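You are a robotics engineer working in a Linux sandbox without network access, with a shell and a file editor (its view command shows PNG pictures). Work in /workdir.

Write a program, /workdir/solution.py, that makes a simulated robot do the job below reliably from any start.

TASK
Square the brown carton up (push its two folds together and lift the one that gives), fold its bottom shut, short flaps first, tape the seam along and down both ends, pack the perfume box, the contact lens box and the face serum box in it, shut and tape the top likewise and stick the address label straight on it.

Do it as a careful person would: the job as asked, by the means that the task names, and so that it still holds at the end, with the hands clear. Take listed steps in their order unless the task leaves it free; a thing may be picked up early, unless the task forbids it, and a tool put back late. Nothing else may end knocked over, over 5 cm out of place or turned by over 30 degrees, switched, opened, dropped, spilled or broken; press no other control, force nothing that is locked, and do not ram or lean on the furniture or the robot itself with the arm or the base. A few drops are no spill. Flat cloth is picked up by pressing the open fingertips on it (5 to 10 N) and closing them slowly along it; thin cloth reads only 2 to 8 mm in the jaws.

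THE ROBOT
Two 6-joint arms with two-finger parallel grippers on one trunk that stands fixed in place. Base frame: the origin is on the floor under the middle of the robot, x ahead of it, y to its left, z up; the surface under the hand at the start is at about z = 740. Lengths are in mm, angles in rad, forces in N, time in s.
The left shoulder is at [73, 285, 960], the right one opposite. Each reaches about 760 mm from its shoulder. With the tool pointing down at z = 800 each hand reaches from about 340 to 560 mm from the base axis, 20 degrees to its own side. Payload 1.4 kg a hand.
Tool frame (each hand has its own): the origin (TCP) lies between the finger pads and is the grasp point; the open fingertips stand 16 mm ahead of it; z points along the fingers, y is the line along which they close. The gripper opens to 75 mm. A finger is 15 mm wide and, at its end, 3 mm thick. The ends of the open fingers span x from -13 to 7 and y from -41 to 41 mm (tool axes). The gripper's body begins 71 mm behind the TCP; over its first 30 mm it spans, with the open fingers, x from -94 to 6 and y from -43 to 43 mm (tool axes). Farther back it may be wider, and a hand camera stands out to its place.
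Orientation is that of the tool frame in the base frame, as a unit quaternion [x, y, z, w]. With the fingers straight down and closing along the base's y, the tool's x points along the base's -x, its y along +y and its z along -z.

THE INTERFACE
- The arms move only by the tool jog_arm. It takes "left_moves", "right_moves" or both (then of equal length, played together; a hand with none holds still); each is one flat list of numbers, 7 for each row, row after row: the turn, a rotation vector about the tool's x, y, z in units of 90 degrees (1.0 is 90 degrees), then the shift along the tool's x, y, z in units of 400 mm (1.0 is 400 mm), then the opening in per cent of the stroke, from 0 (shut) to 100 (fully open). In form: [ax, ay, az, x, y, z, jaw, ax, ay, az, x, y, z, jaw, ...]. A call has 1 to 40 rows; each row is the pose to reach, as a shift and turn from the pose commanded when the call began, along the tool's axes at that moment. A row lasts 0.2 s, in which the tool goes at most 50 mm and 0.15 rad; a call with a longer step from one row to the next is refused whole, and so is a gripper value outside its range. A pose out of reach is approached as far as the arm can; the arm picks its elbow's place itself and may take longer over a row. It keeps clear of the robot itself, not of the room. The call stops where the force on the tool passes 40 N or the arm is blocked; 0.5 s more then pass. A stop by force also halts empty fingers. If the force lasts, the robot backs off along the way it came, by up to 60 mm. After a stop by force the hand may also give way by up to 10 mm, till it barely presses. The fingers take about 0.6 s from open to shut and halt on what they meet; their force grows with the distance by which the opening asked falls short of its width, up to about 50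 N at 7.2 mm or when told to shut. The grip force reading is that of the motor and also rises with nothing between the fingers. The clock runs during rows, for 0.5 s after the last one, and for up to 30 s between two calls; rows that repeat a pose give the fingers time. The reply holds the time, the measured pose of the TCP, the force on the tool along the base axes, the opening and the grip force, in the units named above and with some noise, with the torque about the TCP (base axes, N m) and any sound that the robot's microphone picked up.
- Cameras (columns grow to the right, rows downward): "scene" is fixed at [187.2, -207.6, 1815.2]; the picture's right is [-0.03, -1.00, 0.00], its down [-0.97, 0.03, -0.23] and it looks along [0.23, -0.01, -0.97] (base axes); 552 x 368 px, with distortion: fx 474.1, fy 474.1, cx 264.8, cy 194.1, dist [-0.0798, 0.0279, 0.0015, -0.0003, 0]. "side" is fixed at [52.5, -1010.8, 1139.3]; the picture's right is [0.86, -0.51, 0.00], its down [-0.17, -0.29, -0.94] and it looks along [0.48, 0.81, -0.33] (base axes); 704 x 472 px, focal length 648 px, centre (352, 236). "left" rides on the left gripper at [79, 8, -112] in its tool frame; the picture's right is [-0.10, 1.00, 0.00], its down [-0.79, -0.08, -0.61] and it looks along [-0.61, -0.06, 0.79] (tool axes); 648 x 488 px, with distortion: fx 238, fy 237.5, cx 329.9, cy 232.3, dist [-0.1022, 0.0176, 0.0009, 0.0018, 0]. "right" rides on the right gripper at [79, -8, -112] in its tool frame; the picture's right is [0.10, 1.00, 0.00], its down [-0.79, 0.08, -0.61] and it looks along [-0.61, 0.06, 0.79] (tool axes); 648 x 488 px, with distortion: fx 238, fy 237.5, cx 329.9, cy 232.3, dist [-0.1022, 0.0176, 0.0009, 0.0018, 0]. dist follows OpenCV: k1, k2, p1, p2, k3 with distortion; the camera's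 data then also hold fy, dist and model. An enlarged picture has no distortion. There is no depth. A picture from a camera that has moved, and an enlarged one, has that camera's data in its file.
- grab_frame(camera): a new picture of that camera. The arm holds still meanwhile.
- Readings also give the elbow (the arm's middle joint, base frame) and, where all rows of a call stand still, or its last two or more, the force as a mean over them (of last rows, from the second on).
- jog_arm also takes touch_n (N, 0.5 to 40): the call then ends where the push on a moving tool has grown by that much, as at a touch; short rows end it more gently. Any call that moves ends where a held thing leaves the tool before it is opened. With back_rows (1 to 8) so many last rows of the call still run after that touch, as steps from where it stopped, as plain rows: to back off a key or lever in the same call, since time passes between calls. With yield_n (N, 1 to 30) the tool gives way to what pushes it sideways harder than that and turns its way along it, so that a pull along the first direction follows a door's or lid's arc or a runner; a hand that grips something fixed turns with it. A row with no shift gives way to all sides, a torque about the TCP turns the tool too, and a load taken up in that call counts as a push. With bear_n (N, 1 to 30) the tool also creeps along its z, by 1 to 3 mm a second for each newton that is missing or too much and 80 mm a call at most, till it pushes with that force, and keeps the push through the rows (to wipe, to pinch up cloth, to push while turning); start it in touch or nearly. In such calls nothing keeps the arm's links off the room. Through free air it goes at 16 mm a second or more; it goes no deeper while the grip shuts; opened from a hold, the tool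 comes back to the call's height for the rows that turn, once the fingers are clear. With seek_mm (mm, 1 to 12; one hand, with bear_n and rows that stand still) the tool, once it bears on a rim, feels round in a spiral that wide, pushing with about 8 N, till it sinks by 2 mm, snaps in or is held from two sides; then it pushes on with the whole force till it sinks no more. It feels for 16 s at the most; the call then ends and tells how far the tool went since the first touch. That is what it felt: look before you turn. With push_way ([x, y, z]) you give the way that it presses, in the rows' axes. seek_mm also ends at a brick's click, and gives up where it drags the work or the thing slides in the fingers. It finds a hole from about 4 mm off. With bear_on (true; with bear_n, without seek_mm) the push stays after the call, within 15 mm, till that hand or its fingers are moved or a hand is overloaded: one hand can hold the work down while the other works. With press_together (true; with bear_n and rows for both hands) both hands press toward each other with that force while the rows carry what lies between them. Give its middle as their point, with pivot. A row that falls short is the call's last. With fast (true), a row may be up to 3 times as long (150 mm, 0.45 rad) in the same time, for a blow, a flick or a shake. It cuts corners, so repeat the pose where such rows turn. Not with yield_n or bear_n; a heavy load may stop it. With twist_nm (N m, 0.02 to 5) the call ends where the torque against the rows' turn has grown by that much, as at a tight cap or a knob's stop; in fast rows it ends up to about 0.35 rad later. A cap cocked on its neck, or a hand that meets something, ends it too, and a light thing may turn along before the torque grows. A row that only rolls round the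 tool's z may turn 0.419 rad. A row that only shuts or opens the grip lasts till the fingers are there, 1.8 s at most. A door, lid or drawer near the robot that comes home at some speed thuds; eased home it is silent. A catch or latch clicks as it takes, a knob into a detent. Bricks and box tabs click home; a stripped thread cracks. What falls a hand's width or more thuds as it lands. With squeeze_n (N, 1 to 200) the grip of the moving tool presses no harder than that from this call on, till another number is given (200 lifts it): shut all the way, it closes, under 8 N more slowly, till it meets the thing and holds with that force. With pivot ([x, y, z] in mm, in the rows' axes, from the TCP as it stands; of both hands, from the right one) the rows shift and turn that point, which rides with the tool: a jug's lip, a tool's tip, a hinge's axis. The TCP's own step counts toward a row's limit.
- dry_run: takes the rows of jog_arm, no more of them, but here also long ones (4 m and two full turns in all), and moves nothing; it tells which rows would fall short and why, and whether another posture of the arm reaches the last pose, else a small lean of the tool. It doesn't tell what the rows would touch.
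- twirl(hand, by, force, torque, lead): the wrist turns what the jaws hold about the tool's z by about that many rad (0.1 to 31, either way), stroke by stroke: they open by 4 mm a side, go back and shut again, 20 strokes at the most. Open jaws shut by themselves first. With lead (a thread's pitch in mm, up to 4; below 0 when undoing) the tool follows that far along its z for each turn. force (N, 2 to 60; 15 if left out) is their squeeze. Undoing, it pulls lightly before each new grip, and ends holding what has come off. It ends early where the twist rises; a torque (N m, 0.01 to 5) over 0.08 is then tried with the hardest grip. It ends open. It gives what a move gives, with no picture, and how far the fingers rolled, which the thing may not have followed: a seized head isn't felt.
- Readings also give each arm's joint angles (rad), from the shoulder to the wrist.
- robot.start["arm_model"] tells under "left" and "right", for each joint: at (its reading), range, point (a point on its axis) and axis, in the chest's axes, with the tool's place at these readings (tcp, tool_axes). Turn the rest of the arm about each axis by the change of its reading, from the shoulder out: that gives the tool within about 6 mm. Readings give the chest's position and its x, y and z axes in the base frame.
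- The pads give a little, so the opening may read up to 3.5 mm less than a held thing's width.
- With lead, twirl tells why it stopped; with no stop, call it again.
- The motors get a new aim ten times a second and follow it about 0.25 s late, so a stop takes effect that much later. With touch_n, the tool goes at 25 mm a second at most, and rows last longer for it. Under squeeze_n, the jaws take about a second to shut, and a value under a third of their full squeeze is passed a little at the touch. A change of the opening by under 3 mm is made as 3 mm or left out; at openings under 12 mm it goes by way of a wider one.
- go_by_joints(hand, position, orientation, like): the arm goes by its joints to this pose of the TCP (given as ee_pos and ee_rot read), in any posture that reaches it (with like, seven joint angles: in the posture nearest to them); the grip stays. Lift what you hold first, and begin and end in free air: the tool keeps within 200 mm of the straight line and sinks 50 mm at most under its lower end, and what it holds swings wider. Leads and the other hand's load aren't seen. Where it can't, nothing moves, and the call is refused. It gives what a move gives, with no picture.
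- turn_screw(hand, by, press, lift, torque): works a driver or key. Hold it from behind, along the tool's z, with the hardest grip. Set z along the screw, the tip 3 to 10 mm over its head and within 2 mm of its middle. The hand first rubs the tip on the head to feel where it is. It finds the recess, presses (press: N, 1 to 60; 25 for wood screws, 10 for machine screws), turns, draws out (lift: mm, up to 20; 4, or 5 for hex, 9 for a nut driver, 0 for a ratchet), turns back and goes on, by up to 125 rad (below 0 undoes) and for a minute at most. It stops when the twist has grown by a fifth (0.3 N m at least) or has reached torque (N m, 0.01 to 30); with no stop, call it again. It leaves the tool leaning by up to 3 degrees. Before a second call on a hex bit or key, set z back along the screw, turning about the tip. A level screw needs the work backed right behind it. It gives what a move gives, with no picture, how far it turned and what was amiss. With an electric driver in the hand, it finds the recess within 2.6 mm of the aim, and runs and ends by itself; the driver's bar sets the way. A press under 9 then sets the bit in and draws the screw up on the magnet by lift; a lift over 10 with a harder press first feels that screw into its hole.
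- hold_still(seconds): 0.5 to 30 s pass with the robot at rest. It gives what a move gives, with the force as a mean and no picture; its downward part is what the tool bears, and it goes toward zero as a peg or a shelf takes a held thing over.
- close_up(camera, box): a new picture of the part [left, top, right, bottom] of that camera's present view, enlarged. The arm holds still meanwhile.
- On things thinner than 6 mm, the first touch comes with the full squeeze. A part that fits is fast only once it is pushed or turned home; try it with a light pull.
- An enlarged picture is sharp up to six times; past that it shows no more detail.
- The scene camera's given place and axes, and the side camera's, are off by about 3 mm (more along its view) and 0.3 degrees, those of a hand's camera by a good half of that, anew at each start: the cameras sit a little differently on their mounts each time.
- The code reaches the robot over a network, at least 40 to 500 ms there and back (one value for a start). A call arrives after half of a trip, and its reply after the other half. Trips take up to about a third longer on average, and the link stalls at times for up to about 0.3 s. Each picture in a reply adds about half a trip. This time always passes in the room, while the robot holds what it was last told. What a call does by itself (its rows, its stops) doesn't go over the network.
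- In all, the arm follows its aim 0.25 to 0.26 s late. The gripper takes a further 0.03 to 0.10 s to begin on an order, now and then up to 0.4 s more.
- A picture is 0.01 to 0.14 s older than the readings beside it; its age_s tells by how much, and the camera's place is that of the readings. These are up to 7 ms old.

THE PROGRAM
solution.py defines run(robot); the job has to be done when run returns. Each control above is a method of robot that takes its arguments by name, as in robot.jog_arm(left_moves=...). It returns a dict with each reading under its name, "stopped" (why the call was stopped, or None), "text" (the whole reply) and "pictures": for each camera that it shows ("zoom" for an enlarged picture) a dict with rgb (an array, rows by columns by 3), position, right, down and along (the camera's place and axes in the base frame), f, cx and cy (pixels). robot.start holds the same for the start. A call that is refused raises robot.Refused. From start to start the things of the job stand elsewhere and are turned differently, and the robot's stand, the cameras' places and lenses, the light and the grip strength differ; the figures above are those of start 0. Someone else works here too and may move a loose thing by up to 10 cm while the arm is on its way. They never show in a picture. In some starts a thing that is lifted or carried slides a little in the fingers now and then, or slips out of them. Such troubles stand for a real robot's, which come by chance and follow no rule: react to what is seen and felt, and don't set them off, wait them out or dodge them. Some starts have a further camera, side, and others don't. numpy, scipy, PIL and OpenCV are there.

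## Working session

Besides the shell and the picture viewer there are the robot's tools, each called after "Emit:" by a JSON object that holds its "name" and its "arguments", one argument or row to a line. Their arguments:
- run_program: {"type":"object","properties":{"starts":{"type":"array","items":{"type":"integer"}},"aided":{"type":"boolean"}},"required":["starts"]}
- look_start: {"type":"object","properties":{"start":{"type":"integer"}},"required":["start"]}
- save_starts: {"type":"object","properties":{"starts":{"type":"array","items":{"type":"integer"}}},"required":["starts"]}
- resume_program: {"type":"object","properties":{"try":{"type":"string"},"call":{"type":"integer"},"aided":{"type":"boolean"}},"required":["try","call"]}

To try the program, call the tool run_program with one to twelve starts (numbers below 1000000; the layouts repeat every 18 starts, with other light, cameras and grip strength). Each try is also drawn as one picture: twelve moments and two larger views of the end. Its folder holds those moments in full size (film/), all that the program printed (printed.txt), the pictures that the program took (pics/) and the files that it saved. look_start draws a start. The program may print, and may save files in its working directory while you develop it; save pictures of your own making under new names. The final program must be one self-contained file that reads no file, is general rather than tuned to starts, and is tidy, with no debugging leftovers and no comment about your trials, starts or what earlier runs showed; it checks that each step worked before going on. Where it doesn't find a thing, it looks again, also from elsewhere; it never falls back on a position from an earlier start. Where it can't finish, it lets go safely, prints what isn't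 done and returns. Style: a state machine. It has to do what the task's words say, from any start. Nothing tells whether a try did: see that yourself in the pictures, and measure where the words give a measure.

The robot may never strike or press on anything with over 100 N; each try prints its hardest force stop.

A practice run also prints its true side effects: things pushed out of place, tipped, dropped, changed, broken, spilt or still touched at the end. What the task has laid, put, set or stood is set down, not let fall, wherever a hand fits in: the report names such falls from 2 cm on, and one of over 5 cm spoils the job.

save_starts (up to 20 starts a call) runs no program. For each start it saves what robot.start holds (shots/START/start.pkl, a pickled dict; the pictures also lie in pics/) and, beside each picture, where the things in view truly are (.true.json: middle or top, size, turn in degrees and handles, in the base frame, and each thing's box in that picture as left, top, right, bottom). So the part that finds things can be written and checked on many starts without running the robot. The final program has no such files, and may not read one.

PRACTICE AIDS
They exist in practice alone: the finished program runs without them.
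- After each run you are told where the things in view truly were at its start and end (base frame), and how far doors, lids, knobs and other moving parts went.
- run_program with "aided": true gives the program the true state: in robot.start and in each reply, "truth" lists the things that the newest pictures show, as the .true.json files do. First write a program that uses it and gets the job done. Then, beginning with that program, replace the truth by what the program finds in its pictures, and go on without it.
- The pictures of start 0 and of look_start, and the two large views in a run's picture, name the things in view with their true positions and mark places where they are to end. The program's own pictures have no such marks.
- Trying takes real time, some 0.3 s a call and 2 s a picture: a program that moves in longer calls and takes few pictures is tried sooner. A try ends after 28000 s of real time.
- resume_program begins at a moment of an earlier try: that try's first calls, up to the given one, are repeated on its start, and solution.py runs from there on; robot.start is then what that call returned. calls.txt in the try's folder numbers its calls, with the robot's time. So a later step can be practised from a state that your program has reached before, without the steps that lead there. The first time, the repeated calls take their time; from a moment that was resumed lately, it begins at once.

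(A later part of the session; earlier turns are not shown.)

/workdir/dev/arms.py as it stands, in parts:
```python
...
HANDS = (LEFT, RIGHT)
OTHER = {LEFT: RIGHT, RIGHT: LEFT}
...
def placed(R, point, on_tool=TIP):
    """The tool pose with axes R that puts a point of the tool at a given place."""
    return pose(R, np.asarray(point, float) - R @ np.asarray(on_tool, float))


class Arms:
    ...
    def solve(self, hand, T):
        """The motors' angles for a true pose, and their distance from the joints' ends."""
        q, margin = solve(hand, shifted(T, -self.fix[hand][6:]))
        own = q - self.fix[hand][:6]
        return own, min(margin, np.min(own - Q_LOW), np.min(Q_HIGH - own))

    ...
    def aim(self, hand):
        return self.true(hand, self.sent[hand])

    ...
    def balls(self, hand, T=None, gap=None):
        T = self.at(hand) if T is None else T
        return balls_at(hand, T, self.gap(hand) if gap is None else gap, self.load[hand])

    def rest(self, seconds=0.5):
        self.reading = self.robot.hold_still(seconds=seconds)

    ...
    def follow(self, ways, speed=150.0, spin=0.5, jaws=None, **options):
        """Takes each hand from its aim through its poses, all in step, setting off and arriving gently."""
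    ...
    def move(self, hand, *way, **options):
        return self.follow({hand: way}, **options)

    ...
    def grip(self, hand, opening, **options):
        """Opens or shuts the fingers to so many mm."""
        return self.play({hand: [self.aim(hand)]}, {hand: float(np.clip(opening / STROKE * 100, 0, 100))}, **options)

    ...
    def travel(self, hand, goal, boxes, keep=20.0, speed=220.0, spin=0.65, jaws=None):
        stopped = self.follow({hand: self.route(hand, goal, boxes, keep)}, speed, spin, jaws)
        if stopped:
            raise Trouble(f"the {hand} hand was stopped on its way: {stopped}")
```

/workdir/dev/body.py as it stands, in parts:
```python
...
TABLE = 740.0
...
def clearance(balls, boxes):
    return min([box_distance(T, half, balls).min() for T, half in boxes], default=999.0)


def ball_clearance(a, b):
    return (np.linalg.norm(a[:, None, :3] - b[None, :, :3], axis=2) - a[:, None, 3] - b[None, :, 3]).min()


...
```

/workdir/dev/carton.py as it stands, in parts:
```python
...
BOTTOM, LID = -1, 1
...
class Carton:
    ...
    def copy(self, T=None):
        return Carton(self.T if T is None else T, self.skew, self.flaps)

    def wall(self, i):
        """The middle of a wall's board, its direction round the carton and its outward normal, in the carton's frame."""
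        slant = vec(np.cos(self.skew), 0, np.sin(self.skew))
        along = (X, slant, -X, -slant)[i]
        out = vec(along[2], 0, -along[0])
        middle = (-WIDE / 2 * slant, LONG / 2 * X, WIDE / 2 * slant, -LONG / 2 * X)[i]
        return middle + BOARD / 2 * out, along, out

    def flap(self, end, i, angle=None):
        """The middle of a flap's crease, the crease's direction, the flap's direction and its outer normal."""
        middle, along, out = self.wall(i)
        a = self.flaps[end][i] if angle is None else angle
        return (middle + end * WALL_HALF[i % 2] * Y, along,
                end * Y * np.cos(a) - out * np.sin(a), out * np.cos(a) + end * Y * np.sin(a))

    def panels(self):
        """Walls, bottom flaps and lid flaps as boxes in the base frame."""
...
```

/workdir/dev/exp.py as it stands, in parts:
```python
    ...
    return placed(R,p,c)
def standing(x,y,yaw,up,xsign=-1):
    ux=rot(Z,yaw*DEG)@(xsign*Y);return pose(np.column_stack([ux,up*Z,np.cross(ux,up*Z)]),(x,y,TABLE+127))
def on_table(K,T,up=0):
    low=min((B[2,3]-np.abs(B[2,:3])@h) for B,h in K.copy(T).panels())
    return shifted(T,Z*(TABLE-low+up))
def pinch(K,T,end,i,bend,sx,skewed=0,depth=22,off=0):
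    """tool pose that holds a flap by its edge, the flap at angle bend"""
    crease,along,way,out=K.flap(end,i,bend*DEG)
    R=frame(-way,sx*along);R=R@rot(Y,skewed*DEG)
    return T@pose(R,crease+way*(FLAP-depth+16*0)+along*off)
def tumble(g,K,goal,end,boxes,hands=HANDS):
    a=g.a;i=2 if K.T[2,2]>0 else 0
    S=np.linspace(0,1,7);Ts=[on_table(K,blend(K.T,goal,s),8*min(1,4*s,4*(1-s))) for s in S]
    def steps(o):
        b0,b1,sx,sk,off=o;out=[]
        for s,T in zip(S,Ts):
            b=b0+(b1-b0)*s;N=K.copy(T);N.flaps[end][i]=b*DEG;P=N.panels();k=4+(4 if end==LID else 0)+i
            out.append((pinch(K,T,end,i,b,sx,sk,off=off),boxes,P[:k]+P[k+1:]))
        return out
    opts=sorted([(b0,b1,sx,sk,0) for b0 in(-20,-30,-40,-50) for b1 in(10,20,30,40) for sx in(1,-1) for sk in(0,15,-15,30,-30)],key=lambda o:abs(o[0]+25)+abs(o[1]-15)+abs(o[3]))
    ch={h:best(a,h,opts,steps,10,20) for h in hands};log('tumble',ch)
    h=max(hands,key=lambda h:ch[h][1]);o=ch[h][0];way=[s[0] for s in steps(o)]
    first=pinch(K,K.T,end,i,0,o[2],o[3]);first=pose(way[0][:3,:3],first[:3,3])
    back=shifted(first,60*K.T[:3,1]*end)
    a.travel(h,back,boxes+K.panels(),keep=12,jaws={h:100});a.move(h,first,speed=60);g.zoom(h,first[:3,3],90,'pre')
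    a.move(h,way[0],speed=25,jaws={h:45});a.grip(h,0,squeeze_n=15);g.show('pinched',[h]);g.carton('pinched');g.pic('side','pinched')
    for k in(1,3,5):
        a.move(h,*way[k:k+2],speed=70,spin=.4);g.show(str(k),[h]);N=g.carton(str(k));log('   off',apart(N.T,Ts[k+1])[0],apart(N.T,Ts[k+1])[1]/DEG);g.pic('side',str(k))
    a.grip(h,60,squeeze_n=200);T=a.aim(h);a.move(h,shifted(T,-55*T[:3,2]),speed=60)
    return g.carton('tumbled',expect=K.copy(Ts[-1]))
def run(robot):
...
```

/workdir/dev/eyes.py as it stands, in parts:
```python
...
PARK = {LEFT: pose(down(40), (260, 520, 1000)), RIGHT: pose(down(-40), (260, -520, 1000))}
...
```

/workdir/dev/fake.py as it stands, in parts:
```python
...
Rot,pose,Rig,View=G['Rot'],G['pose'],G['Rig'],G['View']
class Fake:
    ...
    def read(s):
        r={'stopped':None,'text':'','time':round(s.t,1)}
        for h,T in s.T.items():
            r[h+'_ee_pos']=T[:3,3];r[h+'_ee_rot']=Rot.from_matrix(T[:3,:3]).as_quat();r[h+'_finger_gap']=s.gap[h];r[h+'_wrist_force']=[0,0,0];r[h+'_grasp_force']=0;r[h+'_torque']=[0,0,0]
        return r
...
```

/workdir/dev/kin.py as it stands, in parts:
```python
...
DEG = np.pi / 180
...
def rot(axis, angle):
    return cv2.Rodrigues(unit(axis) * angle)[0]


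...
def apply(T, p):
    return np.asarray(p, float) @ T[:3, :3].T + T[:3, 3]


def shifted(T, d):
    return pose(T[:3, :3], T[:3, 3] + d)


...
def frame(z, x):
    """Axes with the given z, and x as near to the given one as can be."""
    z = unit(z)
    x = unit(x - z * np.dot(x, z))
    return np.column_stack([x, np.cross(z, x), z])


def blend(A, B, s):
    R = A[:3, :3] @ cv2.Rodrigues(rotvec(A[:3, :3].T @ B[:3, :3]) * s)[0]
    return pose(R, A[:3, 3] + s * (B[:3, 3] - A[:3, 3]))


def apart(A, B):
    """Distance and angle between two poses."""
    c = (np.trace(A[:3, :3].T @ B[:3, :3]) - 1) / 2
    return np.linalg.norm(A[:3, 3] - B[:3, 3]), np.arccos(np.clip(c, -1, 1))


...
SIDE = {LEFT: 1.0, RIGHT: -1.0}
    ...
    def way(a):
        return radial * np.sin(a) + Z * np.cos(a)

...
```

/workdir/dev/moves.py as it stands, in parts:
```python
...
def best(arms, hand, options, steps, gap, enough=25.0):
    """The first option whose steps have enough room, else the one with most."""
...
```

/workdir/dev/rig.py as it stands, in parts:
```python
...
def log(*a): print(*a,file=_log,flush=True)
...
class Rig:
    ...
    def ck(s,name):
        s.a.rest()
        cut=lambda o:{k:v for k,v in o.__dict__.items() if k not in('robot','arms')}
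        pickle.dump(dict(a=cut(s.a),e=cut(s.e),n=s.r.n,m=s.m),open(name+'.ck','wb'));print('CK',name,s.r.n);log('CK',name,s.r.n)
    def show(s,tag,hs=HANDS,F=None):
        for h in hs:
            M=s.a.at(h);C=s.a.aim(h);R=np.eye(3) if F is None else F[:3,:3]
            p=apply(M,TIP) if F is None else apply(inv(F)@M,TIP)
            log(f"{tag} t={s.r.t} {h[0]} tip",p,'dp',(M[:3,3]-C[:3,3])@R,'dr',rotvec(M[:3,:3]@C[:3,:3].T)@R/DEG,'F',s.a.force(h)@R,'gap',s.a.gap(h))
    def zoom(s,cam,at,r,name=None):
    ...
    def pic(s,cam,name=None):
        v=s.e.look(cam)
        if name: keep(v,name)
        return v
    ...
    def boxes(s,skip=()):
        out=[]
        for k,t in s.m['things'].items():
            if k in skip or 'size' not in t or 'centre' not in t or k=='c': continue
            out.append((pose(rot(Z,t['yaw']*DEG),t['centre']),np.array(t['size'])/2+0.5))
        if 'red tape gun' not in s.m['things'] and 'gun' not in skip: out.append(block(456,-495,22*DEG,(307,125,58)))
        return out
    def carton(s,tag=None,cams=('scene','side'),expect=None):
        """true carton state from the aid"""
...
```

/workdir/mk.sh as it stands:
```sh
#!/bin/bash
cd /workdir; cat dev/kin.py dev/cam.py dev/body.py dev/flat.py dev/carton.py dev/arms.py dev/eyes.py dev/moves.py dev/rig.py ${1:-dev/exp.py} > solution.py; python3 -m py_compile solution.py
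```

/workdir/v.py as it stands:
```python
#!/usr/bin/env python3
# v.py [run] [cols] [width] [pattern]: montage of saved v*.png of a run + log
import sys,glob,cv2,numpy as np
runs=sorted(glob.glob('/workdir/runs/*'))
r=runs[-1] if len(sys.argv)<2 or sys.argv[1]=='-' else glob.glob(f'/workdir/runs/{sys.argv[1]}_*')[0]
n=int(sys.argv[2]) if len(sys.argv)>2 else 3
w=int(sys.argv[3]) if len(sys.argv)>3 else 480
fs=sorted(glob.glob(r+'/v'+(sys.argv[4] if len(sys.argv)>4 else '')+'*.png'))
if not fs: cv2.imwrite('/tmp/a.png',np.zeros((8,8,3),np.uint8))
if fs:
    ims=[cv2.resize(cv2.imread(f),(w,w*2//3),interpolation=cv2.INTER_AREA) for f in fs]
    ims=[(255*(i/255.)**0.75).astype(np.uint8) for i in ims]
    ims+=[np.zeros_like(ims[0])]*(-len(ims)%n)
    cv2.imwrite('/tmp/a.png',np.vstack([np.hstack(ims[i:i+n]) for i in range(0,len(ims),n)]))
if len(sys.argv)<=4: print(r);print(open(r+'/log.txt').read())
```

Emit:
{"name": "resume_program", "arguments": {
  "try": "012_start8",
  "call": 35,
  "aided": true
}}

```text
start 8: the program ran to its end; ended at 129 s after 44 calls; force stops 0; side effects: lp scent is still touched; picture: runs/030_start8/film.png
truly, at the start (base frame, mm): brown carton middle [340.0, -108.0, 742.0], turned -79.0 degrees; perfume box middle [357.0, 194.0, 758.0], turned 119.0 degrees; brown carton inside top [296.0, -117.0, 818.0], turned -79.0 degrees; contact lens box middle [272.0, 184.0, 753.0], turned 95.0 degrees; face serum box middle [526.0, 264.0, 757.0], turned -100.0 degrees; address label middle [535.0, 101.0, 815.0], turned -118.0 degrees; brown carton left wall middle [334.0, -79.0, 748.0], turned to 2.0 degrees (shut 90.0, open 0.0); brown carton left bottom flap middle [251.0, -96.0, 748.0], turned to 0.0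 degrees (shut 90.0, open 0.0); brown carton front bottom flap middle [253.0, -126.0, 742.0], turned to 0.0 degrees (shut 90.0, open 0.0); brown carton left top flap middle [417.0, -62.0, 748.0], turned to 0.0 degrees (shut 90.0, open 0.0); brown carton back wall middle [370.0, -255.0, 751.0], turned to 178.0 degrees (shut 90.0, open 0.0); brown carton front top flap middle [427.0, -91.0, 742.0], turned to 0.0 degrees (shut 90.0, open 0.0); brown carton back bottom flap middle [283.0, -273.0, 751.0], turned to 0.0 degrees (shut 90.0, open 0.0); brown carton right wall middle [376.0, -285.0, 744.0], turned to 2.0 degrees (shut 90.0, open 0.0); brown carton right bottom flap middle [293.0, -302.0, 744.0], turned to -0.0 degrees (shut 90.0, open 0.0); brown carton back top flap middle [457.0, -238.0, 751.0], turned to 0.0 degrees (shut 90.0, open 0.0)
truly, at the end (base frame, mm): brown carton middle [340.0, -108.0, 742.0], turned -79.0 degrees; perfume box middle [350.0, 112.0, 758.0], turned 95.0 degrees; brown carton inside top [296.0, -117.0, 819.0], turned -79.0 degrees; contact lens box middle [272.0, 184.0, 753.0], turned 95.0 degrees; face serum box middle [526.0, 264.0, 757.0], turned -100.0 degrees; address label middle [535.0, 101.0, 815.0], turned -118.0 degrees; brown carton left wall middle [334.0, -79.0, 748.0], turned to 2.0 degrees (shut 90.0, open 0.0); brown carton left top flap middle [417.0, -62.0, 748.0], turned to 0.0 degrees (shut 90.0, open 0.0); brown carton front top flap middle [427.0, -91.0, 742.0], turned to -0.0 degrees (shut 90.0, open 0.0); brown carton left bottom flap middle [251.0, -96.0, 748.0], turned to 0.0 degrees (shut 90.0, open 0.0); brown carton front bottom flap middle [253.0, -126.0, 742.0], turned to -0.0 degrees (shut 90.0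, open 0.0); label feeder middle [564.0, 86.0, 777.0], turned -118.0 degrees; brown carton back wall middle [370.0, -255.0, 751.0], turned to 178.0 degrees (shut 90.0, open 0.0); brown carton back top flap middle [457.0, -238.0, 751.0], turned to 0.0 degrees (shut 90.0, open 0.0); brown carton back bottom flap middle [283.0, -273.0, 751.0], turned to 0.0 degrees (shut 90.0, open 0.0); brown carton right wall middle [376.0, -285.0, 744.0], turned to 2.0 degrees (shut 90.0, open 0.0)
truly, parts that move: brown carton left wall turns from 90 (shut) to 0 (open) degrees: 2 at the start, 2 to 2 on the way, 2 at the end; brown carton left bottom flap turns from 90 (shut) to 0 (open) degrees: 0 at the start, 0 to 0 on the way, 0 at the end; brown carton front bottom flap turns from 90 (shut) to 0 (open) degrees: 0 at the start, 0 to 0 on the way, -0 at the end; brown carton left top flap turns from 90 (shut) to 0 (open) degrees: 0 at the start, 0 to 0 on the way, 0 at the end; brown carton back wall turns from 90 (shut) to 0 (open) degrees: 178 at the start, 178 to 178 on the way, 178 at the end; brown carton front top flap turns from 90 (shut) to 0 (open) degrees: 0 at the start, 0 to 0 on the way, -0 at the end; brown carton back bottom flap turns from 90 (shut) to 0 (open) degrees: 0 at the start, 0 to 0 on the way, 0 at the end; brown carton right wall turns from 90 (shut) to 0 (open) degrees: 2 at the start, 2 to 2 on the way, 2 at the end
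```

```bash
cd /workdir && ./v.py
```

```text
/workdir/runs/030_start8
alone left dp [0.1 0.4 4.4] moved 2.4 -4.5 [-6.9  5.1  6.5] [ 6.4  0.3 10.3]
both right dp [-0.5 -0.8  4.9] moved 1.2 -2.1 [-6.2 -1.7 11.7] [ 5.3 -3.7 15.5]
both left dp [-0.4 -0.3  4.1] moved 3.0 -4.5 [-5.7  5.4  5.1] [ 7.9 -0.8  8. ]
alone right dp [-0.7 -0.6  3.7] moved 1.3 -2.1 [-5.5 -2.3  9.6] [ 6.  -2.2 12.1]
sq t=122.8 l tip [347.5 115.2 772.8] dp [-0.8 -7.  11.9] dr [-4.2  1.4  0.4] F [1.2 1.3 8.4] gap 0.0
sq t=122.8 r tip [348.4  46.4 761.8] dp [-0.  -0.7  1.8] dr [ 0.3 -0.2  0.4] F [-3.6 -2.8  1.6] gap 0.0
up t=124.8 l tip [348.9 122.8 779.7] dp [ 0.3 -0.2 -0.4] dr [-0.4  0.2  0.4] F [ 3.3 -1.  -2.9] gap 0.0
up t=124.8 r tip [348.   47.1 778.7] dp [-0.5  0.  -1.3] dr [ 0.3 -0.   0.3] F [-0.1  1.  -3.4] gap 0.0
 carton None None None bb=0 bt=0 bw=178 fb=-0 ft=-0 lb=0 lt=0 lw=2 rt=0 rw=2
{'name': 'perfume box', 'centre': [350.0, 107.0, 758.0], 'size': [88.0, 46.0, 36.0], 'yaw': 95.0, 'tilt': 0, 'foot_top_z': [740.0, 776.0]}
```

View /workdir/runs/030_start8/film.png

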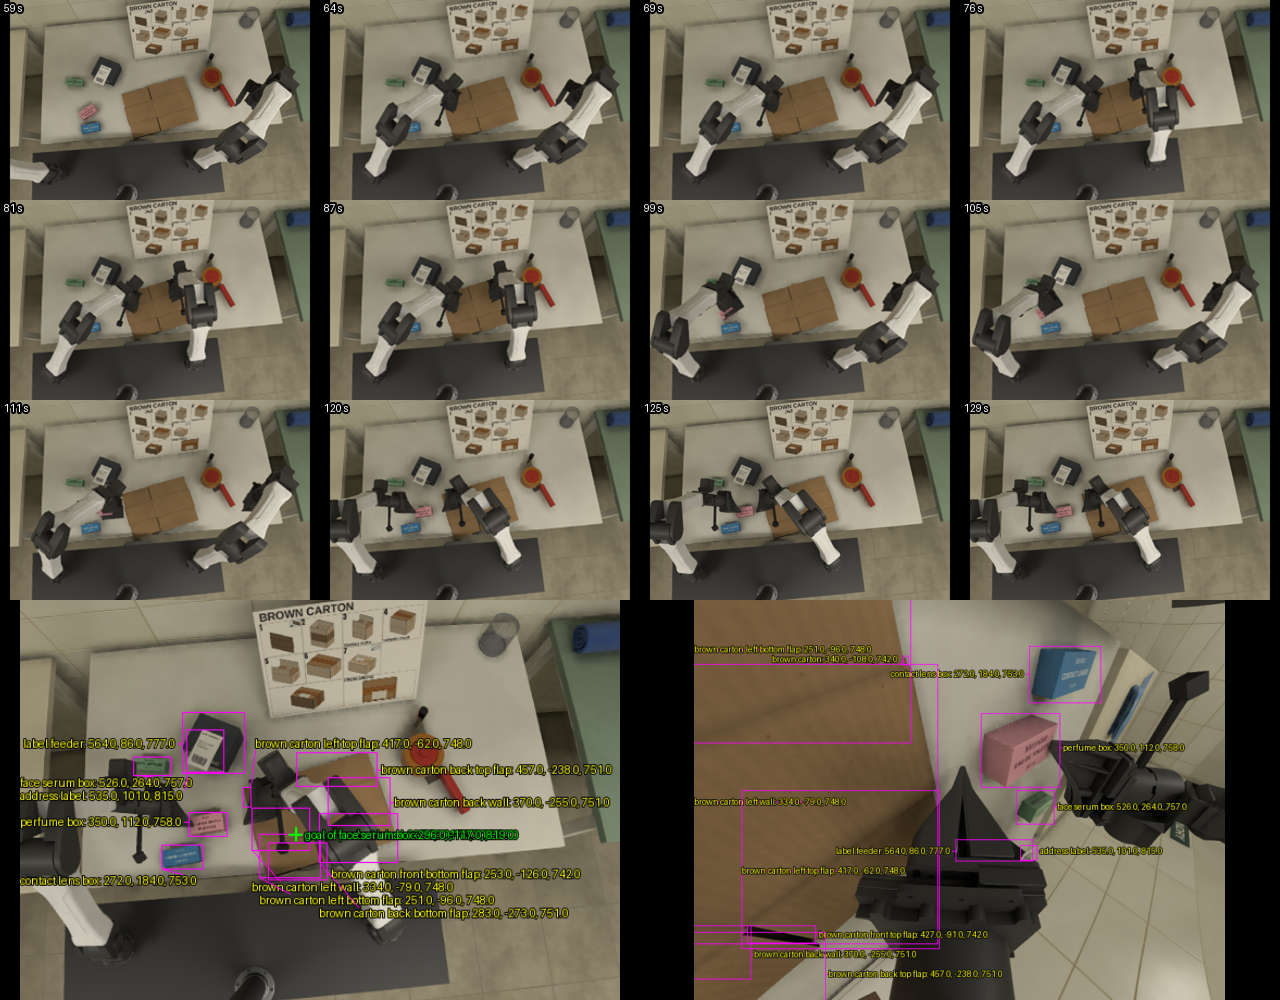

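```bash
cd /workdir
python3 - <<'E'
import re
s=open('dev/x_flip.py').read()
s=s[s.index('def standing'):s.index('def tumble')]
s+='''def tumble(g,K,goal,end,boxes,hands=HANDS):
    a=g.a;i=2 if K.T[2,2]>0 else 0
    S=np.linspace(0,1,7);Ts=[on_table(K,blend(K.T,goal,s),8*min(1,4*s,4*(1-s))) for s in S];k=4+(4 if end==LID else 0)+i
    def steps(o):
        b0,b1,sx,sk,off=o;out=[]
        for s,T in zip(S,Ts):
            b=b0+(b1-b0)*s;N=K.copy(T);N.flaps[end][i]=b*DEG;P=N.panels()
            out.append((pinch(K,T,end,i,b,sx,sk,off=off),boxes,P[:k]+P[k+1:]))
        first=pose(out[0][0][:3,:3],pinch(K,K.T,end,i,0,sx,sk,depth=8,off=off)[:3,3]);P=K.panels();P=P[:k]+P[k+1:]
        return [(shifted(first,-45*first[:3,2]+15*K.T[:3,1]*end),boxes,P),(first,boxes,P)]+out
    opts=sorted([(b0,b1,sx,sk,0) for b0 in(-20,-30,-40,-50,-60) for b1 in(0,10,20,30,40) for sx in(1,-1) for sk in(0,15,-15,30,-30,45,-45)],key=lambda o:abs(o[0]+25)+abs(o[1]-15)+abs(o[3]))
    ch={h:best(a,h,opts,steps,60,15) for h in hands};log('tumble',ch)
    h=max(hands,key=lambda h:ch[h][1]);o=ch[h][0];back,first,*way=[s[0] for s in steps(o)]
    a.grip(h,75);a.travel(h,back,boxes+K.panels(),keep=12,jaws={h:100});a.move(h,first,speed=60);g.zoom(h,first[:3,3],90,'pre');g.pic('side','pre')
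    a.move(h,way[0],speed=25,jaws={h:45});a.grip(h,0,squeeze_n=15);g.show('pinched',[h]);g.carton('pinched');g.pic('side','pinched')
    for k in(1,3,5):
        a.move(h,*way[k:k+2],speed=70,spin=.4);g.show(str(k),[h]);N=g.carton(str(k));log('   off',apart(N.T,Ts[k+1])[0],apart(N.T,Ts[k+1])[1]/DEG);g.pic('side',str(k))
    a.grip(h,60,squeeze_n=200);T=a.aim(h);a.move(h,shifted(T,-55*T[:3,2]),speed=60)
    return g.carton('tumbled',expect=K.copy(Ts[-1]))
'''
open('dev/x_flip.py','w').write(s)
E
cat > dev/exp0.py <<'E'
def run(robot):
    g=Rig(robot,('018','f'));a=g.a;boxes=g.boxes();K=g.carton('start')
    g.show('start')
    for h in HANDS: a.travel(h,PARK[h],boxes+K.panels())
    K=tumble(g,K,standing(400,-140,0,-1),BOTTOM,boxes)
    for h in HANDS: a.travel(h,PARK[h],boxes+K.panels())
    g.pic('side','end');g.carton('end');g.ck('g')
E
cat dev/x_flip.py dev/exp0.py > dev/exp.py; ./mk.sh; python3 dev/fake.py
```

```text
tumble {'left': ((-40, 40, 1, -15, 0), np.float64(13.866996786993639)), 'right': ((-60, 10, -1, 0, 0), 15)}
   off 68.73919325182074 30.184285248228065
   off 94.77376327810899 60.368570496456165
   off 85.38727411497219 90.55285574468431

cpu 2.2 sim 26Traceback (most recent call last):
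  File "/workdir/dev/fake.py", line 33, in <module>
    try: G['run'](F)
         ~~~~~~~~^^^
  File "solution.py", line 912, in run
    K=tumble(g,K,standing(400,-140,0,-1),BOTTOM,boxes)
  File "solution.py", line 906, in tumble
    a.grip(h,60,squeeze_n=200);T=a.aim(h);a.move(h,shifted(T,-55*T[:3,2]),speed=60)
                                          ~~~~~~^^^^^^^^^^^^^^^^^^^^^^^^^^^^^^^^^^^
  File "solution.py", line 575, in move
    return self.follow({hand: way}, **options)
           ~~~~~~~~~~~^^^^^^^^^^^^^^^^^^^^^^^^
  File "solution.py", line 572, in follow
    return self.play(paths, jaws, **options)
           ~~~~~~~~~^^^^^^^^^^^^^^^^^^^^^^^^
  File "solution.py", line 535, in play
    raise Trouble(f"the {hand} hand can't reach that far")
sol_.Trouble: the right hand can't reach that far
```

```bash
cd /workdir && python3 - <<'E'
s=open('dev/x_flip.py').read()
s=s[:s.index('def tumble')]
s+='''def tumble(g,K,goal,end,boxes,hands=HANDS):
    a=g.a;i=2 if K.T[2,2]>0 else 0;k=4+(4 if end==LID else 0)+i
    crease=K.flap(end,i)[0];c0,c1=apply(K.T,crease),apply(goal,crease)
    fwd=goal[:3,:3]@K.wall(i)[2];axis=np.cross(Z,fwd)
    def at(phi,c,s=1):
        R=rot(axis,(phi-90)*DEG)@goal[:3,:3];R0=rot(axis,-90*DEG)@goal[:3,:3]
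        R=blend(pose(K.T[:3,:3]@R0.T,0),np.eye(4),s)[:3,:3]@R
        return pose(R,c-R@crease)
    top=c1-fwd*165;top[2]=TABLE+243
    seq=[(0,K.T)]+[(p,at(p,c0+(top-c0)*s,s)) for p,s in((12,.33),(26,.66),(55,1))]
    seq+=[(p,on_table(K,at(p,c1-fwd*d))) for p,d in((60,140),(70,90),(80,42),(90,0))]
    def steps(o):
        p0,p1,p2,sx,sk=o;out=[]
        for n,(phi,T) in enumerate(seq):
            b=phi-np.interp(n,(0,3,7),(p0,p1,p2));N=K.copy(T);N.flaps[end][i]=b*DEG;P=N.panels()
            out.append((pinch(K,T,end,i,b,sx,sk,depth=12),boxes,P[:k]+P[k+1:]))
        out.append((shifted(out[-1][0],-32*out[-1][0][:3,2]),)+out[-1][1:])
        first=pose(out[0][0][:3,:3],pinch(K,K.T,end,i,0,sx,sk,depth=5)[:3,3]);P=K.panels();P=P[:k]+P[k+1:]
        return [(shifted(first,-45*first[:3,2]+15*K.T[:3,1]*end),boxes,P),(first,boxes,P)]+out
    opts=sorted([(p0,p1,p2,sx,sk) for p0 in(20,30,40,50,60) for p1 in(55,65,75) for p2 in(55,65,75,85) for sx in(1,-1) for sk in(0,15,-15,30,-30,45,-45)],key=lambda o:o[0]-o[1]-o[2]+abs(o[4]))
    ch={h:best(a,h,opts,steps,50,12) for h in hands};log('tumble',ch)
    h=max(hands,key=lambda h:ch[h][1]);o=ch[h][0];back,first,*way,away=[s[0] for s in steps(o)]
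    a.grip(h,75);a.travel(h,back,boxes+K.panels(),keep=12,jaws={h:100});a.move(h,first,speed=60);g.pic('side','pre')
    a.move(h,way[0],speed=35,jaws={h:45});a.grip(h,0,squeeze_n=15);g.show('pinched',[h]);g.carton('pinched');g.pic('side','pinched')
    for k in(2,4,6,8):
        a.move(h,*way[k-2+(k==2):k],speed=70,spin=.4);g.show(str(k),[h]);N=g.carton(str(k));log('   off',apart(N.T,seq[k-1][1])[0],apart(N.T,seq[k-1][1])[1]/DEG);g.pic('side',str(k))
    a.grip(h,50,squeeze_n=200);a.move(h,away,speed=60)
    return g.carton('tumbled',expect=K.copy(goal))
'''
open('dev/x_flip.py','w').write(s)
E
cat dev/x_flip.py dev/exp0.py > dev/exp.py; ./mk.sh; python3 dev/fake.py
```

```text
tumble {'left': ((40, 75, 65, 1, -30), 12), 'right': ((60, 75, 75, -1, 0), 12)}
   off 23.85923293406781 12.560891671997299
   off 100.35750758101008 56.0544144067576
   off 72.25791370787408 70.78720370164055
   off 85.38727411497219 90.55285574468431

cpu 3.6 sim 34
```

Emit:
{"name": "resume_program", "arguments": {
  "try": "018_start8",
  "call": 155,
  "aided": true
}}

```text
start 8: the program ran to its end; ended at 195 s after 39 calls; force stops 0; side effects: none; picture: runs/031_start8/film.png
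truly, at the start (base frame, mm): brown carton middle [340.0, -108.0, 742.0], turned -79.0 degrees; perfume box middle [357.0, 194.0, 758.0], turned 119.0 degrees; brown carton inside top [296.0, -117.0, 818.0], turned -79.0 degrees; contact lens box middle [272.0, 184.0, 753.0], turned 95.0 degrees; face serum box middle [526.0, 264.0, 757.0], turned -100.0 degrees; address label middle [535.0, 101.0, 815.0], turned -118.0 degrees; brown carton left wall middle [334.0, -79.0, 748.0], turned to 2.0 degrees (shut 90.0, open 0.0); brown carton left bottom flap middle [251.0, -96.0, 748.0], turned to 0.0 degrees (shut 90.0, open 0.0); brown carton front bottom flap middle [253.0, -126.0, 742.0], turned to 0.0 degrees (shut 90.0, open 0.0); brown carton left top flap middle [417.0, -62.0, 748.0], turned to 0.0 degrees (shut 90.0, open 0.0); brown carton back wall middle [370.0, -255.0, 751.0], turned to 178.0 degrees (shut 90.0, open 0.0); brown carton front top flap middle [427.0, -91.0, 742.0], turned to 0.0 degrees (shut 90.0, open 0.0); brown carton back bottom flap middle [283.0, -273.0, 751.0], turned to 0.0 degrees (shut 90.0, open 0.0); brown carton right wall middle [376.0, -285.0, 744.0], turned to 2.0 degrees (shut 90.0, open 0.0); brown carton right bottom flap middle [293.0, -302.0, 744.0], turned to -0.0 degrees (shut 90.0, open 0.0); brown carton back top flap middle [457.0, -238.0, 751.0], turned to 0.0 degrees (shut 90.0, open 0.0)
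truly, at the end (base frame, mm): brown carton middle [290.0, -130.0, 866.0], turned -86.0 degrees; perfume box middle [357.0, 194.0, 758.0], turned 119.0 degrees; brown carton inside top [367.0, -125.0, 911.0], turned -86.0 degrees; contact lens box middle [272.0, 184.0, 753.0], turned 95.0 degrees; face serum box middle [526.0, 264.0, 757.0], turned -100.0 degrees; address label middle [535.0, 101.0, 815.0], turned -118.0 degrees; brown carton right bottom flap middle [373.0, -247.0, 951.0], turned to -1.4 degrees (shut 90.0, open 0.0); red tape gun middle [456.0, -495.0, 769.0], turned 22.0 degrees; brown carton right wall middle [373.0, -246.0, 866.0], turned to 78.8 degrees (shut 90.0, open 0.0); brown carton right top flap middle [373.0, -246.0, 782.0], turned to -0.0 degrees (shut 90.0, open 0.0); brown carton front bottom flap middle [291.0, -130.0, 955.0], turned to 0.9 degrees (shut 90.0, open 0.0); brown carton back bottom flap middle [440.0, -149.0, 955.0], turned to 4.3 degrees (shut 90.0, open 0.0); brown carton back wall middle [443.0, -149.0, 866.0], turned to 101.2 degrees (shut 90.0, open 0.0); brown carton front top flap middle [290.0, -130.0, 778.0], turned to -0.7 degrees (shut 90.0, open 0.0)
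truly, parts that move: brown carton left wall turns from 90 (shut) to 0 (open) degrees: 2 at the start, 2 to 88.1 on the way, 78.8 at the end; brown carton left bottom flap turns from 90 (shut) to 0 (open) degrees: 0 at the start, 0 to 0 on the way, 0 at the end; brown carton front bottom flap turns from 90 (shut) to 0 (open) degrees: 0 at the start, 0 to 0.9 on the way, 0.9 at the end; brown carton left top flap turns from 90 (shut) to 0 (open) degrees: 0 at the start, 0 to 0 on the way, 0 at the end; brown carton back wall turns from 90 (shut) to 0 (open) degrees: 178 at the start, 91.9 to 178 on the way, 101.2 at the end; brown carton front top flap turns from 90 (shut) to 0 (open) degrees: 0 at the start, -0.7 to 5.2 on the way, -0.7 at the end; brown carton back bottom flap turns from 90 (shut) to 0 (open) degrees: 0 at the start, -8 to 20.3 on the way, 4.3 at the end; brown carton right wall turns from 90 (shut) to 0 (open) degrees: 2 at the start, 2 to 88.1 on the way, 78.8 at the end
CK g 194
```

```bash
cd /workdir && ./v.py - 4 400
```

```text
/workdir/runs/031_start8
start t=0 at [ 334.3 -115.2  818.5] x [ 20 -98   0] y [98 20  0] skew 88 B [0 0 0 0] L [0 0 0 0] e1 ft
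start t=0 l tip [271.9 137.3 959.9] dp [ 1.2  0.2 -0.1] dr [ 0.3 -0.   0.4] F [ 0.8 -0.5 -0.4] gap 0.0
start t=0 r tip [ 332.3 -192.2  932.5] dp [0.3 1.2 0.3] dr [ 0.7  0.3 -0.3] F [ 0.5  0.6 -2.2] gap 0.0
tumble {'left': ((40, 75, 65, 1, -30), 12), 'right': ((60, 75, 75, -1, 0), 12)}
pinched t=172.5 l tip [ 249.4 -143.7  927.4] dp [ 0.6 -0.6 -0.6] dr [ 0.4 -0.1  0.2] F [-0.1  1.8 -1.8] gap 9.5
pinched t=172.5 at [ 347.4 -112.8  826.1] x [ 19 -98   0] y [ 97  19 -12] skew 88 B [ 1  0 -8  0] L [5 0 0 0] e1 
2 t=174.5 l tip [ 267.9 -144.1  965. ] dp [3.7 0.4 0.6] dr [ 0.7 -1.3  0.5] F [ 0.1 -0.5 -2.5] gap 9.2
2 t=174.5 at [ 347. -115.  846.] x [ 14 -99   0] y [ 94  14 -30] skew 83 B [ 1  0 -8  0] L [5 0 0 0] e1 ft
   off 23.909511337146935 5.539819635457858
4 t=177.6 l tip [ 299.3 -150.2 1031.6] dp [ 0.7  0.3 -0.6] dr [ 0.1 -0.2  0.1] F [-3.7  6.9 -5.6] gap 3.1
4 t=177.6 at [ 256.8 -131.4  893.5] x [   0 -100   -1] y [ 32   1 -95] skew 80 B [ 1  0 -3  0] L [5 0 0 0] e0 ft
   off 23.0734333606081 16.087708164195387
6 t=180.1 l tip [ 365.5 -149.  1007.3] dp [-3.6  1.4 -0.5] dr [-0.   1.3  0.4] F [ 2.7 -3.4  3.8] gap 3.1
6 t=180.1 at [ 314.4 -132.   878.7] x [   1 -100    0] y [ 19   0 -98] skew 79 B [1 0 6 0] L [5 0 0 0] e1 ft
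   off 20.750245655697846 9.078053634260954
8 t=182.9 l tip [ 459.5 -152.8  975.3] dp [ 3.9 -2.  11.2] dr [-1.4 -1.3  0.2] F [0.6 0.9 9. ] gap 5.9
8 t=182.9 at [ 387.3 -134.4  873.6] x [   0 -100    0] y [-15   0 -99] skew 79 B [ 1 -1 20  0] L [ 5  0 11  0] e1 ft
   off 15.29900736549034 8.876835924408882
tumbled t=186.9 at [ 366.5 -139.5  866.3] x [   7 -100    0] y [   0    0 -100] skew 79 B [ 1 -1  4  0] L [5 0 1 0] e1 ft
end t=193.4 at [ 366.5 -139.5  866.3] x [   7 -100    0] y [   0    0 -100] skew 79 B [ 1 -1  4  0] L [-1  0  1  0] e1 lb bt lt
CK g 194
```

View /tmp/a.png

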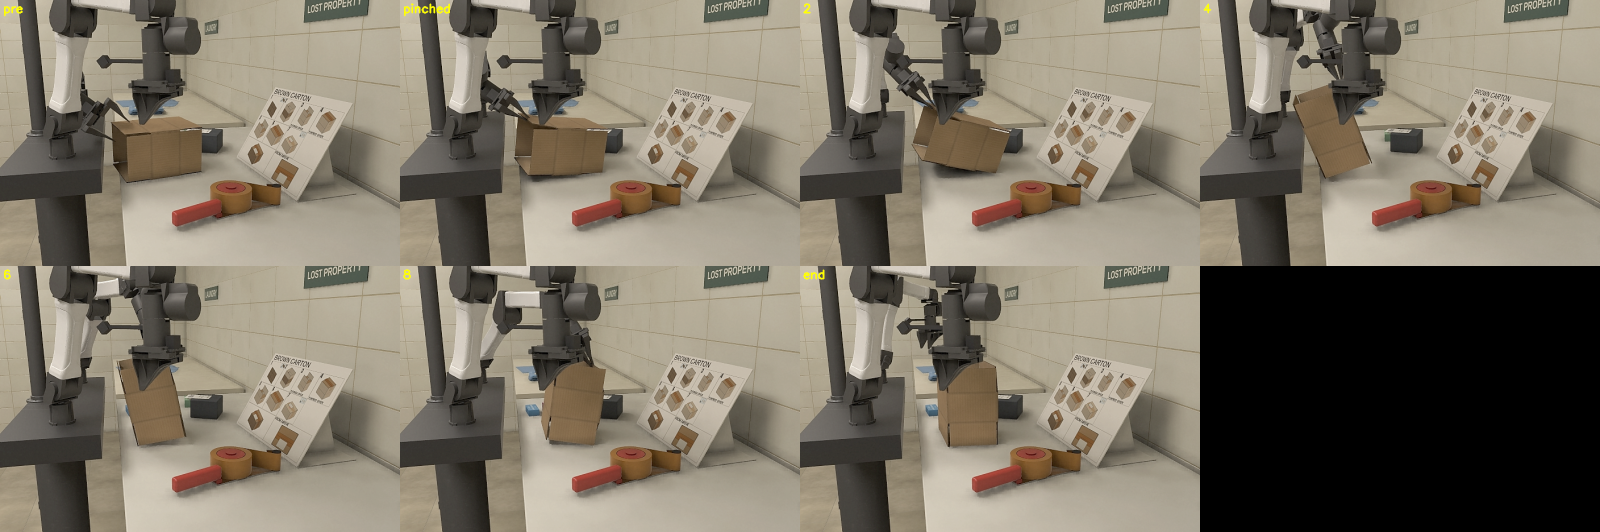

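```bash
cd /workdir
cat > dev/exp0.py <<'E'
def poke(K,end,i,th,lean,off,r=55,pitch=0,yaw=0,out=0):
    crease,along,way,n=K.flap(end,i,th*DEG);R3=K.T[:3,:3]
    inward=-R3@K.wall(i)[2];far=np.cross(inward,Z);far*=np.sign(far[0])
    p=apply(K.T,crease+way*r+n*(1.8+2+out))+far*off
    R=frame(-Z*np.cos(lean*DEG)+inward*np.sin(lean*DEG),-far);R=rot(np.cross(far,Z),pitch*DEG)@R;R=R@rot(Z,yaw*DEG)
    return placed(R,p,(-1.5,0,15))
def run(robot):
    g=Rig(robot,('031','g'));a=g.a;boxes=g.boxes();K=g.carton('start')
    I={h:(1 if K.T[1,0]*SIDE[h]>0 else 3) for h in HANDS}
    lean=lambda th:np.interp(th,(0,45,90,145),(50,35,15,0))
    P=lambda h,th,**k:poke(K,BOTTOM,I[h],th,lean(th),-30,**k)
    for h in HANDS:
        for th in(0,45,90,120,145):
            T=P(h,th);b=a.balls(h,T,0);pan=K.panels()
            log(h,th,round(a.solve(h,T)[1]/DEG),round(clearance(b,[pan[k] for k in(0,2,4,6)])),round(ball_clearance(b,a.balls(OTHER[h],P(OTHER[h],th),0))))
    for h in HANDS: a.grip(h,0);a.travel(h,P(h,0,out=15),boxes+K.panels(),keep=10)
    now=0
    for goal,back in((45,0),(90,10),(120,30),(145,30)):
        a.follow({h:[P(h,t) for t in np.linspace(now,goal,8)] for h in HANDS},speed=50);g.show(str(goal));g.carton(f'at {goal}');g.pic('scene',f'at{goal}')
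        a.follow({h:[P(h,t) for t in np.linspace(goal,back,8)] for h in HANDS},speed=50);g.carton(f'back {back}');now=back
    g.zoom('scene',K.T[:3,3]+50*Z,150,'end');g.pic('side','end')
    a.rest(20);g.carton('20 s');g.ck('h')
E
cat dev/x_flip.py dev/exp0.py > dev/exp.py; ./mk.sh; python3 dev/fake.py
```

```text
left 0 43 38 215
left 45 37 13 136
left 90 19 4 60
left 120 15 7 45
left 145 11 6 36
right 0 15 39 215
right 45 25 12 136
right 90 28 -7 60
right 120 30 -8 45
right 145 31 -6 36

cpu 0.1 sim 49
```

```bash
cd /workdir && python3 - <<'E'
s=open('dev/exp0.py').read()
s=s.replace("""    P=lambda h,th,**k:poke(K,BOTTOM,I[h],th,lean(th),-30,**k)
""","""    pan=[K.panels()[k] for k in(0,2,4,6)];O={}
    for h in HANDS:
        opts=[(o,p,y) for o in(-30,-40,-50) for p in(0,-8,8) for y in(0,15,-15,30,-30)]
        O[h],v=best(a,h,opts,lambda o:[(poke(K,BOTTOM,I[h],t,lean(t),o[0],55,o[1],o[2]),pan,[]) for t in(0,45,90,145)],0,10);log(h,O[h],v)
    P=lambda h,th,**k:poke(K,BOTTOM,I[h],th,lean(th),O[h][0],55,*O[h][1:],**k)
""")
open('dev/exp0.py','w').write(s)
E
cat dev/x_flip.py dev/exp0.py > dev/exp.py; ./mk.sh; python3 dev/fake.py
```

```text
left (-50, -8, -15) 7.787047095943196
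right (-50, 0, -15) 6.0141872796088105
left 0 40 19 216
left 45 33 11 137
left 90 14 8 63
left 120 10 9 40
left 145 6 9 26
right 0 15 20 216
right 45 26 17 137
right 90 29 8 63
right 120 31 9 40
right 145 32 6 26

cpu 0.3 sim 50
```

Emit:
{"name": "resume_program", "arguments": {
  "try": "031_start8",
  "call": 194,
  "aided": true
}}

```text
start 8: the program ran to its end; ended at 252 s after 40 calls; force stops 1, the hardest at 40 N; side effects: none; picture: runs/032_start8/film.png
truly, at the start (base frame, mm): brown carton middle [340.0, -108.0, 742.0], turned -79.0 degrees; perfume box middle [357.0, 194.0, 758.0], turned 119.0 degrees; brown carton inside top [296.0, -117.0, 818.0], turned -79.0 degrees; contact lens box middle [272.0, 184.0, 753.0], turned 95.0 degrees; face serum box middle [526.0, 264.0, 757.0], turned -100.0 degrees; address label middle [535.0, 101.0, 815.0], turned -118.0 degrees; brown carton left wall middle [334.0, -79.0, 748.0], turned to 2.0 degrees (shut 90.0, open 0.0); brown carton left bottom flap middle [251.0, -96.0, 748.0], turned to 0.0 degrees (shut 90.0, open 0.0); brown carton front bottom flap middle [253.0, -126.0, 742.0], turned to 0.0 degrees (shut 90.0, open 0.0); brown carton left top flap middle [417.0, -62.0, 748.0], turned to 0.0 degrees (shut 90.0, open 0.0); brown carton back wall middle [370.0, -255.0, 751.0], turned to 178.0 degrees (shut 90.0, open 0.0); brown carton front top flap middle [427.0, -91.0, 742.0], turned to 0.0 degrees (shut 90.0, open 0.0); brown carton back bottom flap middle [283.0, -273.0, 751.0], turned to 0.0 degrees (shut 90.0, open 0.0); brown carton right wall middle [376.0, -285.0, 744.0], turned to 2.0 degrees (shut 90.0, open 0.0); brown carton right bottom flap middle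 [293.0, -302.0, 744.0], turned to -0.0 degrees (shut 90.0, open 0.0); brown carton back top flap middle [457.0, -238.0, 751.0], turned to 0.0 degrees (shut 90.0, open 0.0)
truly, at the end (base frame, mm): brown carton middle [402.0, -223.0, 866.0], turned -46.0 degrees; perfume box middle [357.0, 194.0, 758.0], turned 119.0 degrees; brown carton inside top [457.0, -170.0, 911.0], turned -46.0 degrees; contact lens box middle [272.0, 184.0, 753.0], turned 95.0 degrees; face serum box middle [526.0, 264.0, 757.0], turned -100.0 degrees; address label middle [535.0, 101.0, 815.0], turned -118.0 degrees; brown carton front bottom flap middle [416.0, -209.0, 950.0], turned to 31.3 degrees (shut 90.0, open 0.0); brown carton left bottom flap middle [394.0, -100.0, 945.0], turned to -32.8 degrees (shut 90.0, open 0.0); brown carton left wall middle [400.0, -120.0, 866.0], turned to 65.0 degrees (shut 90.0, open 0.0); brown carton front top flap middle [403.0, -222.0, 778.0], turned to 2.5 degrees (shut 90.0, open 0.0); brown carton left top flap middle [400.0, -119.0, 782.0], turned to -1.3 degrees (shut 90.0, open 0.0); brown carton back bottom flap middle [544.0, -174.0, 955.0], turned to 4.6 degrees (shut 90.0, open 0.0); brown carton right bottom flap middle [548.0, -276.0, 951.0], turned to -1.4 degrees (shut 90.0, open 0.0); brown carton right wall middle [548.0, -275.0, 866.0], turned to 65.0 degrees (shut 90.0, open 0.0); brown carton back wall middle [546.0, -171.0, 866.0], turned to 115.0 degrees (shut 90.0, open 0.0); brown carton right top flap middle [548.0, -275.0, 782.0], turned to -0.2 degrees (shut 90.0, open 0.0)
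truly, parts that move: brown carton left wall turns from 90 (shut) to 0 (open) degrees: 2 at the start, 2 to 88.1 on the way, 65 at the end; brown carton left bottom flap turns from 90 (shut) to 0 (open) degrees: 0 at the start, -67.4 to 1.8 on the way, -32.8 at the end; brown carton front bottom flap turns from 90 (shut) to 0 (open) degrees: 0 at the start, 0 to 62.6 on the way, 31.3 at the end; brown carton left top flap turns from 90 (shut) to 0 (open) degrees: 0 at the start, -8.2 to 0 on the way, -1.3 at the end; brown carton back wall turns from 90 (shut) to 0 (open) degrees: 178 at the start, 91.9 to 178 on the way, 115 at the end; brown carton front top flap turns from 90 (shut) to 0 (open) degrees: 0 at the start, -7.1 to 14.1 on the way, 2.5 at the end; brown carton back bottom flap turns from 90 (shut) to 0 (open) degrees: 0 at the start, -8 to 20.3 on the way, 4.6 at the end; brown carton right wall turns from 90 (shut) to 0 (open) degrees: 2 at the start, 2 to 88.1 on the way, 65 at the end
CK h 234
```

```bash
cd /workdir && ./v.py - 3 480
```

```text
/workdir/runs/032_start8
start t=0 at [ 366.5 -139.5  866.3] x [   7 -100    0] y [   0    0 -100] skew 79 B [ 1 -1  4  0] L [-1  0  1  0] e1 lb bt lt
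left (-50, -8, -15) 7.787047095943196
right (-50, 0, -15) 6.0141872796088105
left 0 40 19 216
left 45 33 11 137
left 90 14 8 63
left 120 10 9 40
left 145 6 9 26
right 0 15 20 216
right 45 26 17 137
right 90 29 8 63
right 120 31 9 40
right 145 32 6 26
45 t=206.4 l tip [304.2 -63.2 956. ] dp [ 0.2 -0.1  1.7] dr [-0.5 -0.1 -0.2] F [-6.7  5.1 -1. ] gap 0.0
45 t=206.4 r tip [ 326.1 -203.5  955.2] dp [-0.8 -0.3  1.6] dr [0.2 0.1 0.1] F [ 4.2 -3.2  2.4] gap 0.0
at 45 t=206.4 at [ 400.7 -145.8  866.3] x [ 53 -85   0] y [   0    0 -100] skew 71 B [2 1 4 2] L [-1  0  1  0] e1 bt
back 0 t=208.7 at [ 400.7 -145.9  866.3] x [ 53 -85   0] y [   0    0 -100] skew 71 B [2 1 4 2] L [-1  0  1  0] e1 bt
90 t=211.8 l tip [299.9 -73.9 917.9] dp [-1.4  7.3  1.7] dr [ 0.8  0.7 -0.3] F [-5.9 11.9  1. ] gap 0.0
90 t=211.8 r tip [ 337.3 -179.6  925.4] dp [7.4 4.7 9.3] dr [ 2.4 -2.3  0.3] F [-2.9 -6.6 18.1] gap 0.0
at 90 t=211.8 at [ 441.4 -141.7  866.1] x [ 79 -61   0] y [   0    0 -100] skew 44 B [ 1 -1  4  1] L [-5  0  1  0] e1 bt
back 10 t=214.8 at [ 446.2 -151.8  866.3] x [ 78 -63   0] y [   0    0 -100] skew 65 B [ 2 -1  4  1] L [-1  0  1  0] e1 bt
   TEXT[215] stopped in row 12 (right hand): the force on the tool passed its limit at 40 N (the readings are from after the stop); the commanded pose is now the measured one
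120 t=218.3 l tip [310.7 -64.9 912.1] dp [0. 0. 0.] dr [0. 0. 0.] F [ 5.1 -2.2  7.7] gap 0.0
120 t=218.3 r tip [ 359.2 -165.   915.9] dp [0. 0. 0.] dr [0. 0. 0.] F [-5.3 -2.7 10.7] gap 0.0
at 120 t=218.3 at [ 469.9 -148.4  866.1] x [ 81 -59   0] y [   0    0 -100] skew 49 B [17 -1  4 -9] L [-7  0  1  0] e1 rt
back 30 t=222.4 at [ 461.  -159.4  866.4] x [ 76 -65   0] y [   0    0 -100] skew 64 B [16 -1  4 -9] L [ 2  0 -3 -1] e1 
145 t=225.8 l tip [294.6 -48.6 873.4] dp [-9.  11.7  4. ] dr [ 2.2  1.9 -1. ] F [2.5 3.2 6.7] gap 0.0
145 t=225.8 r tip [ 316.2 -214.3  874.4] dp [-9.8 -8.4  5.2] dr [-1.9  1.9  0. ] F [-4.4 -3.9 21.8] gap 0.0
at 145 t=225.8 at [ 459.6 -206.9  865.2] x [ 78 -62   0] y [   1    2 -100] skew 42 B [ 63  -1   4 -67] L [14  0 -4 -8] e1 rt
back 30 t=229.4 at [ 474.  -197.3  866.4] x [ 69 -72   0] y [   0    0 -100] skew 65 B [ 31  -1   5 -33] L [ 2  0 -2 -1] e1 
20 s t=250.7 at [ 474.  -197.3  866.4] x [ 69 -72   0] y [   0    0 -100] skew 65 B [ 31  -1   5 -33] L [ 2  0 -2 -1] e1 bt
CK h 234
```

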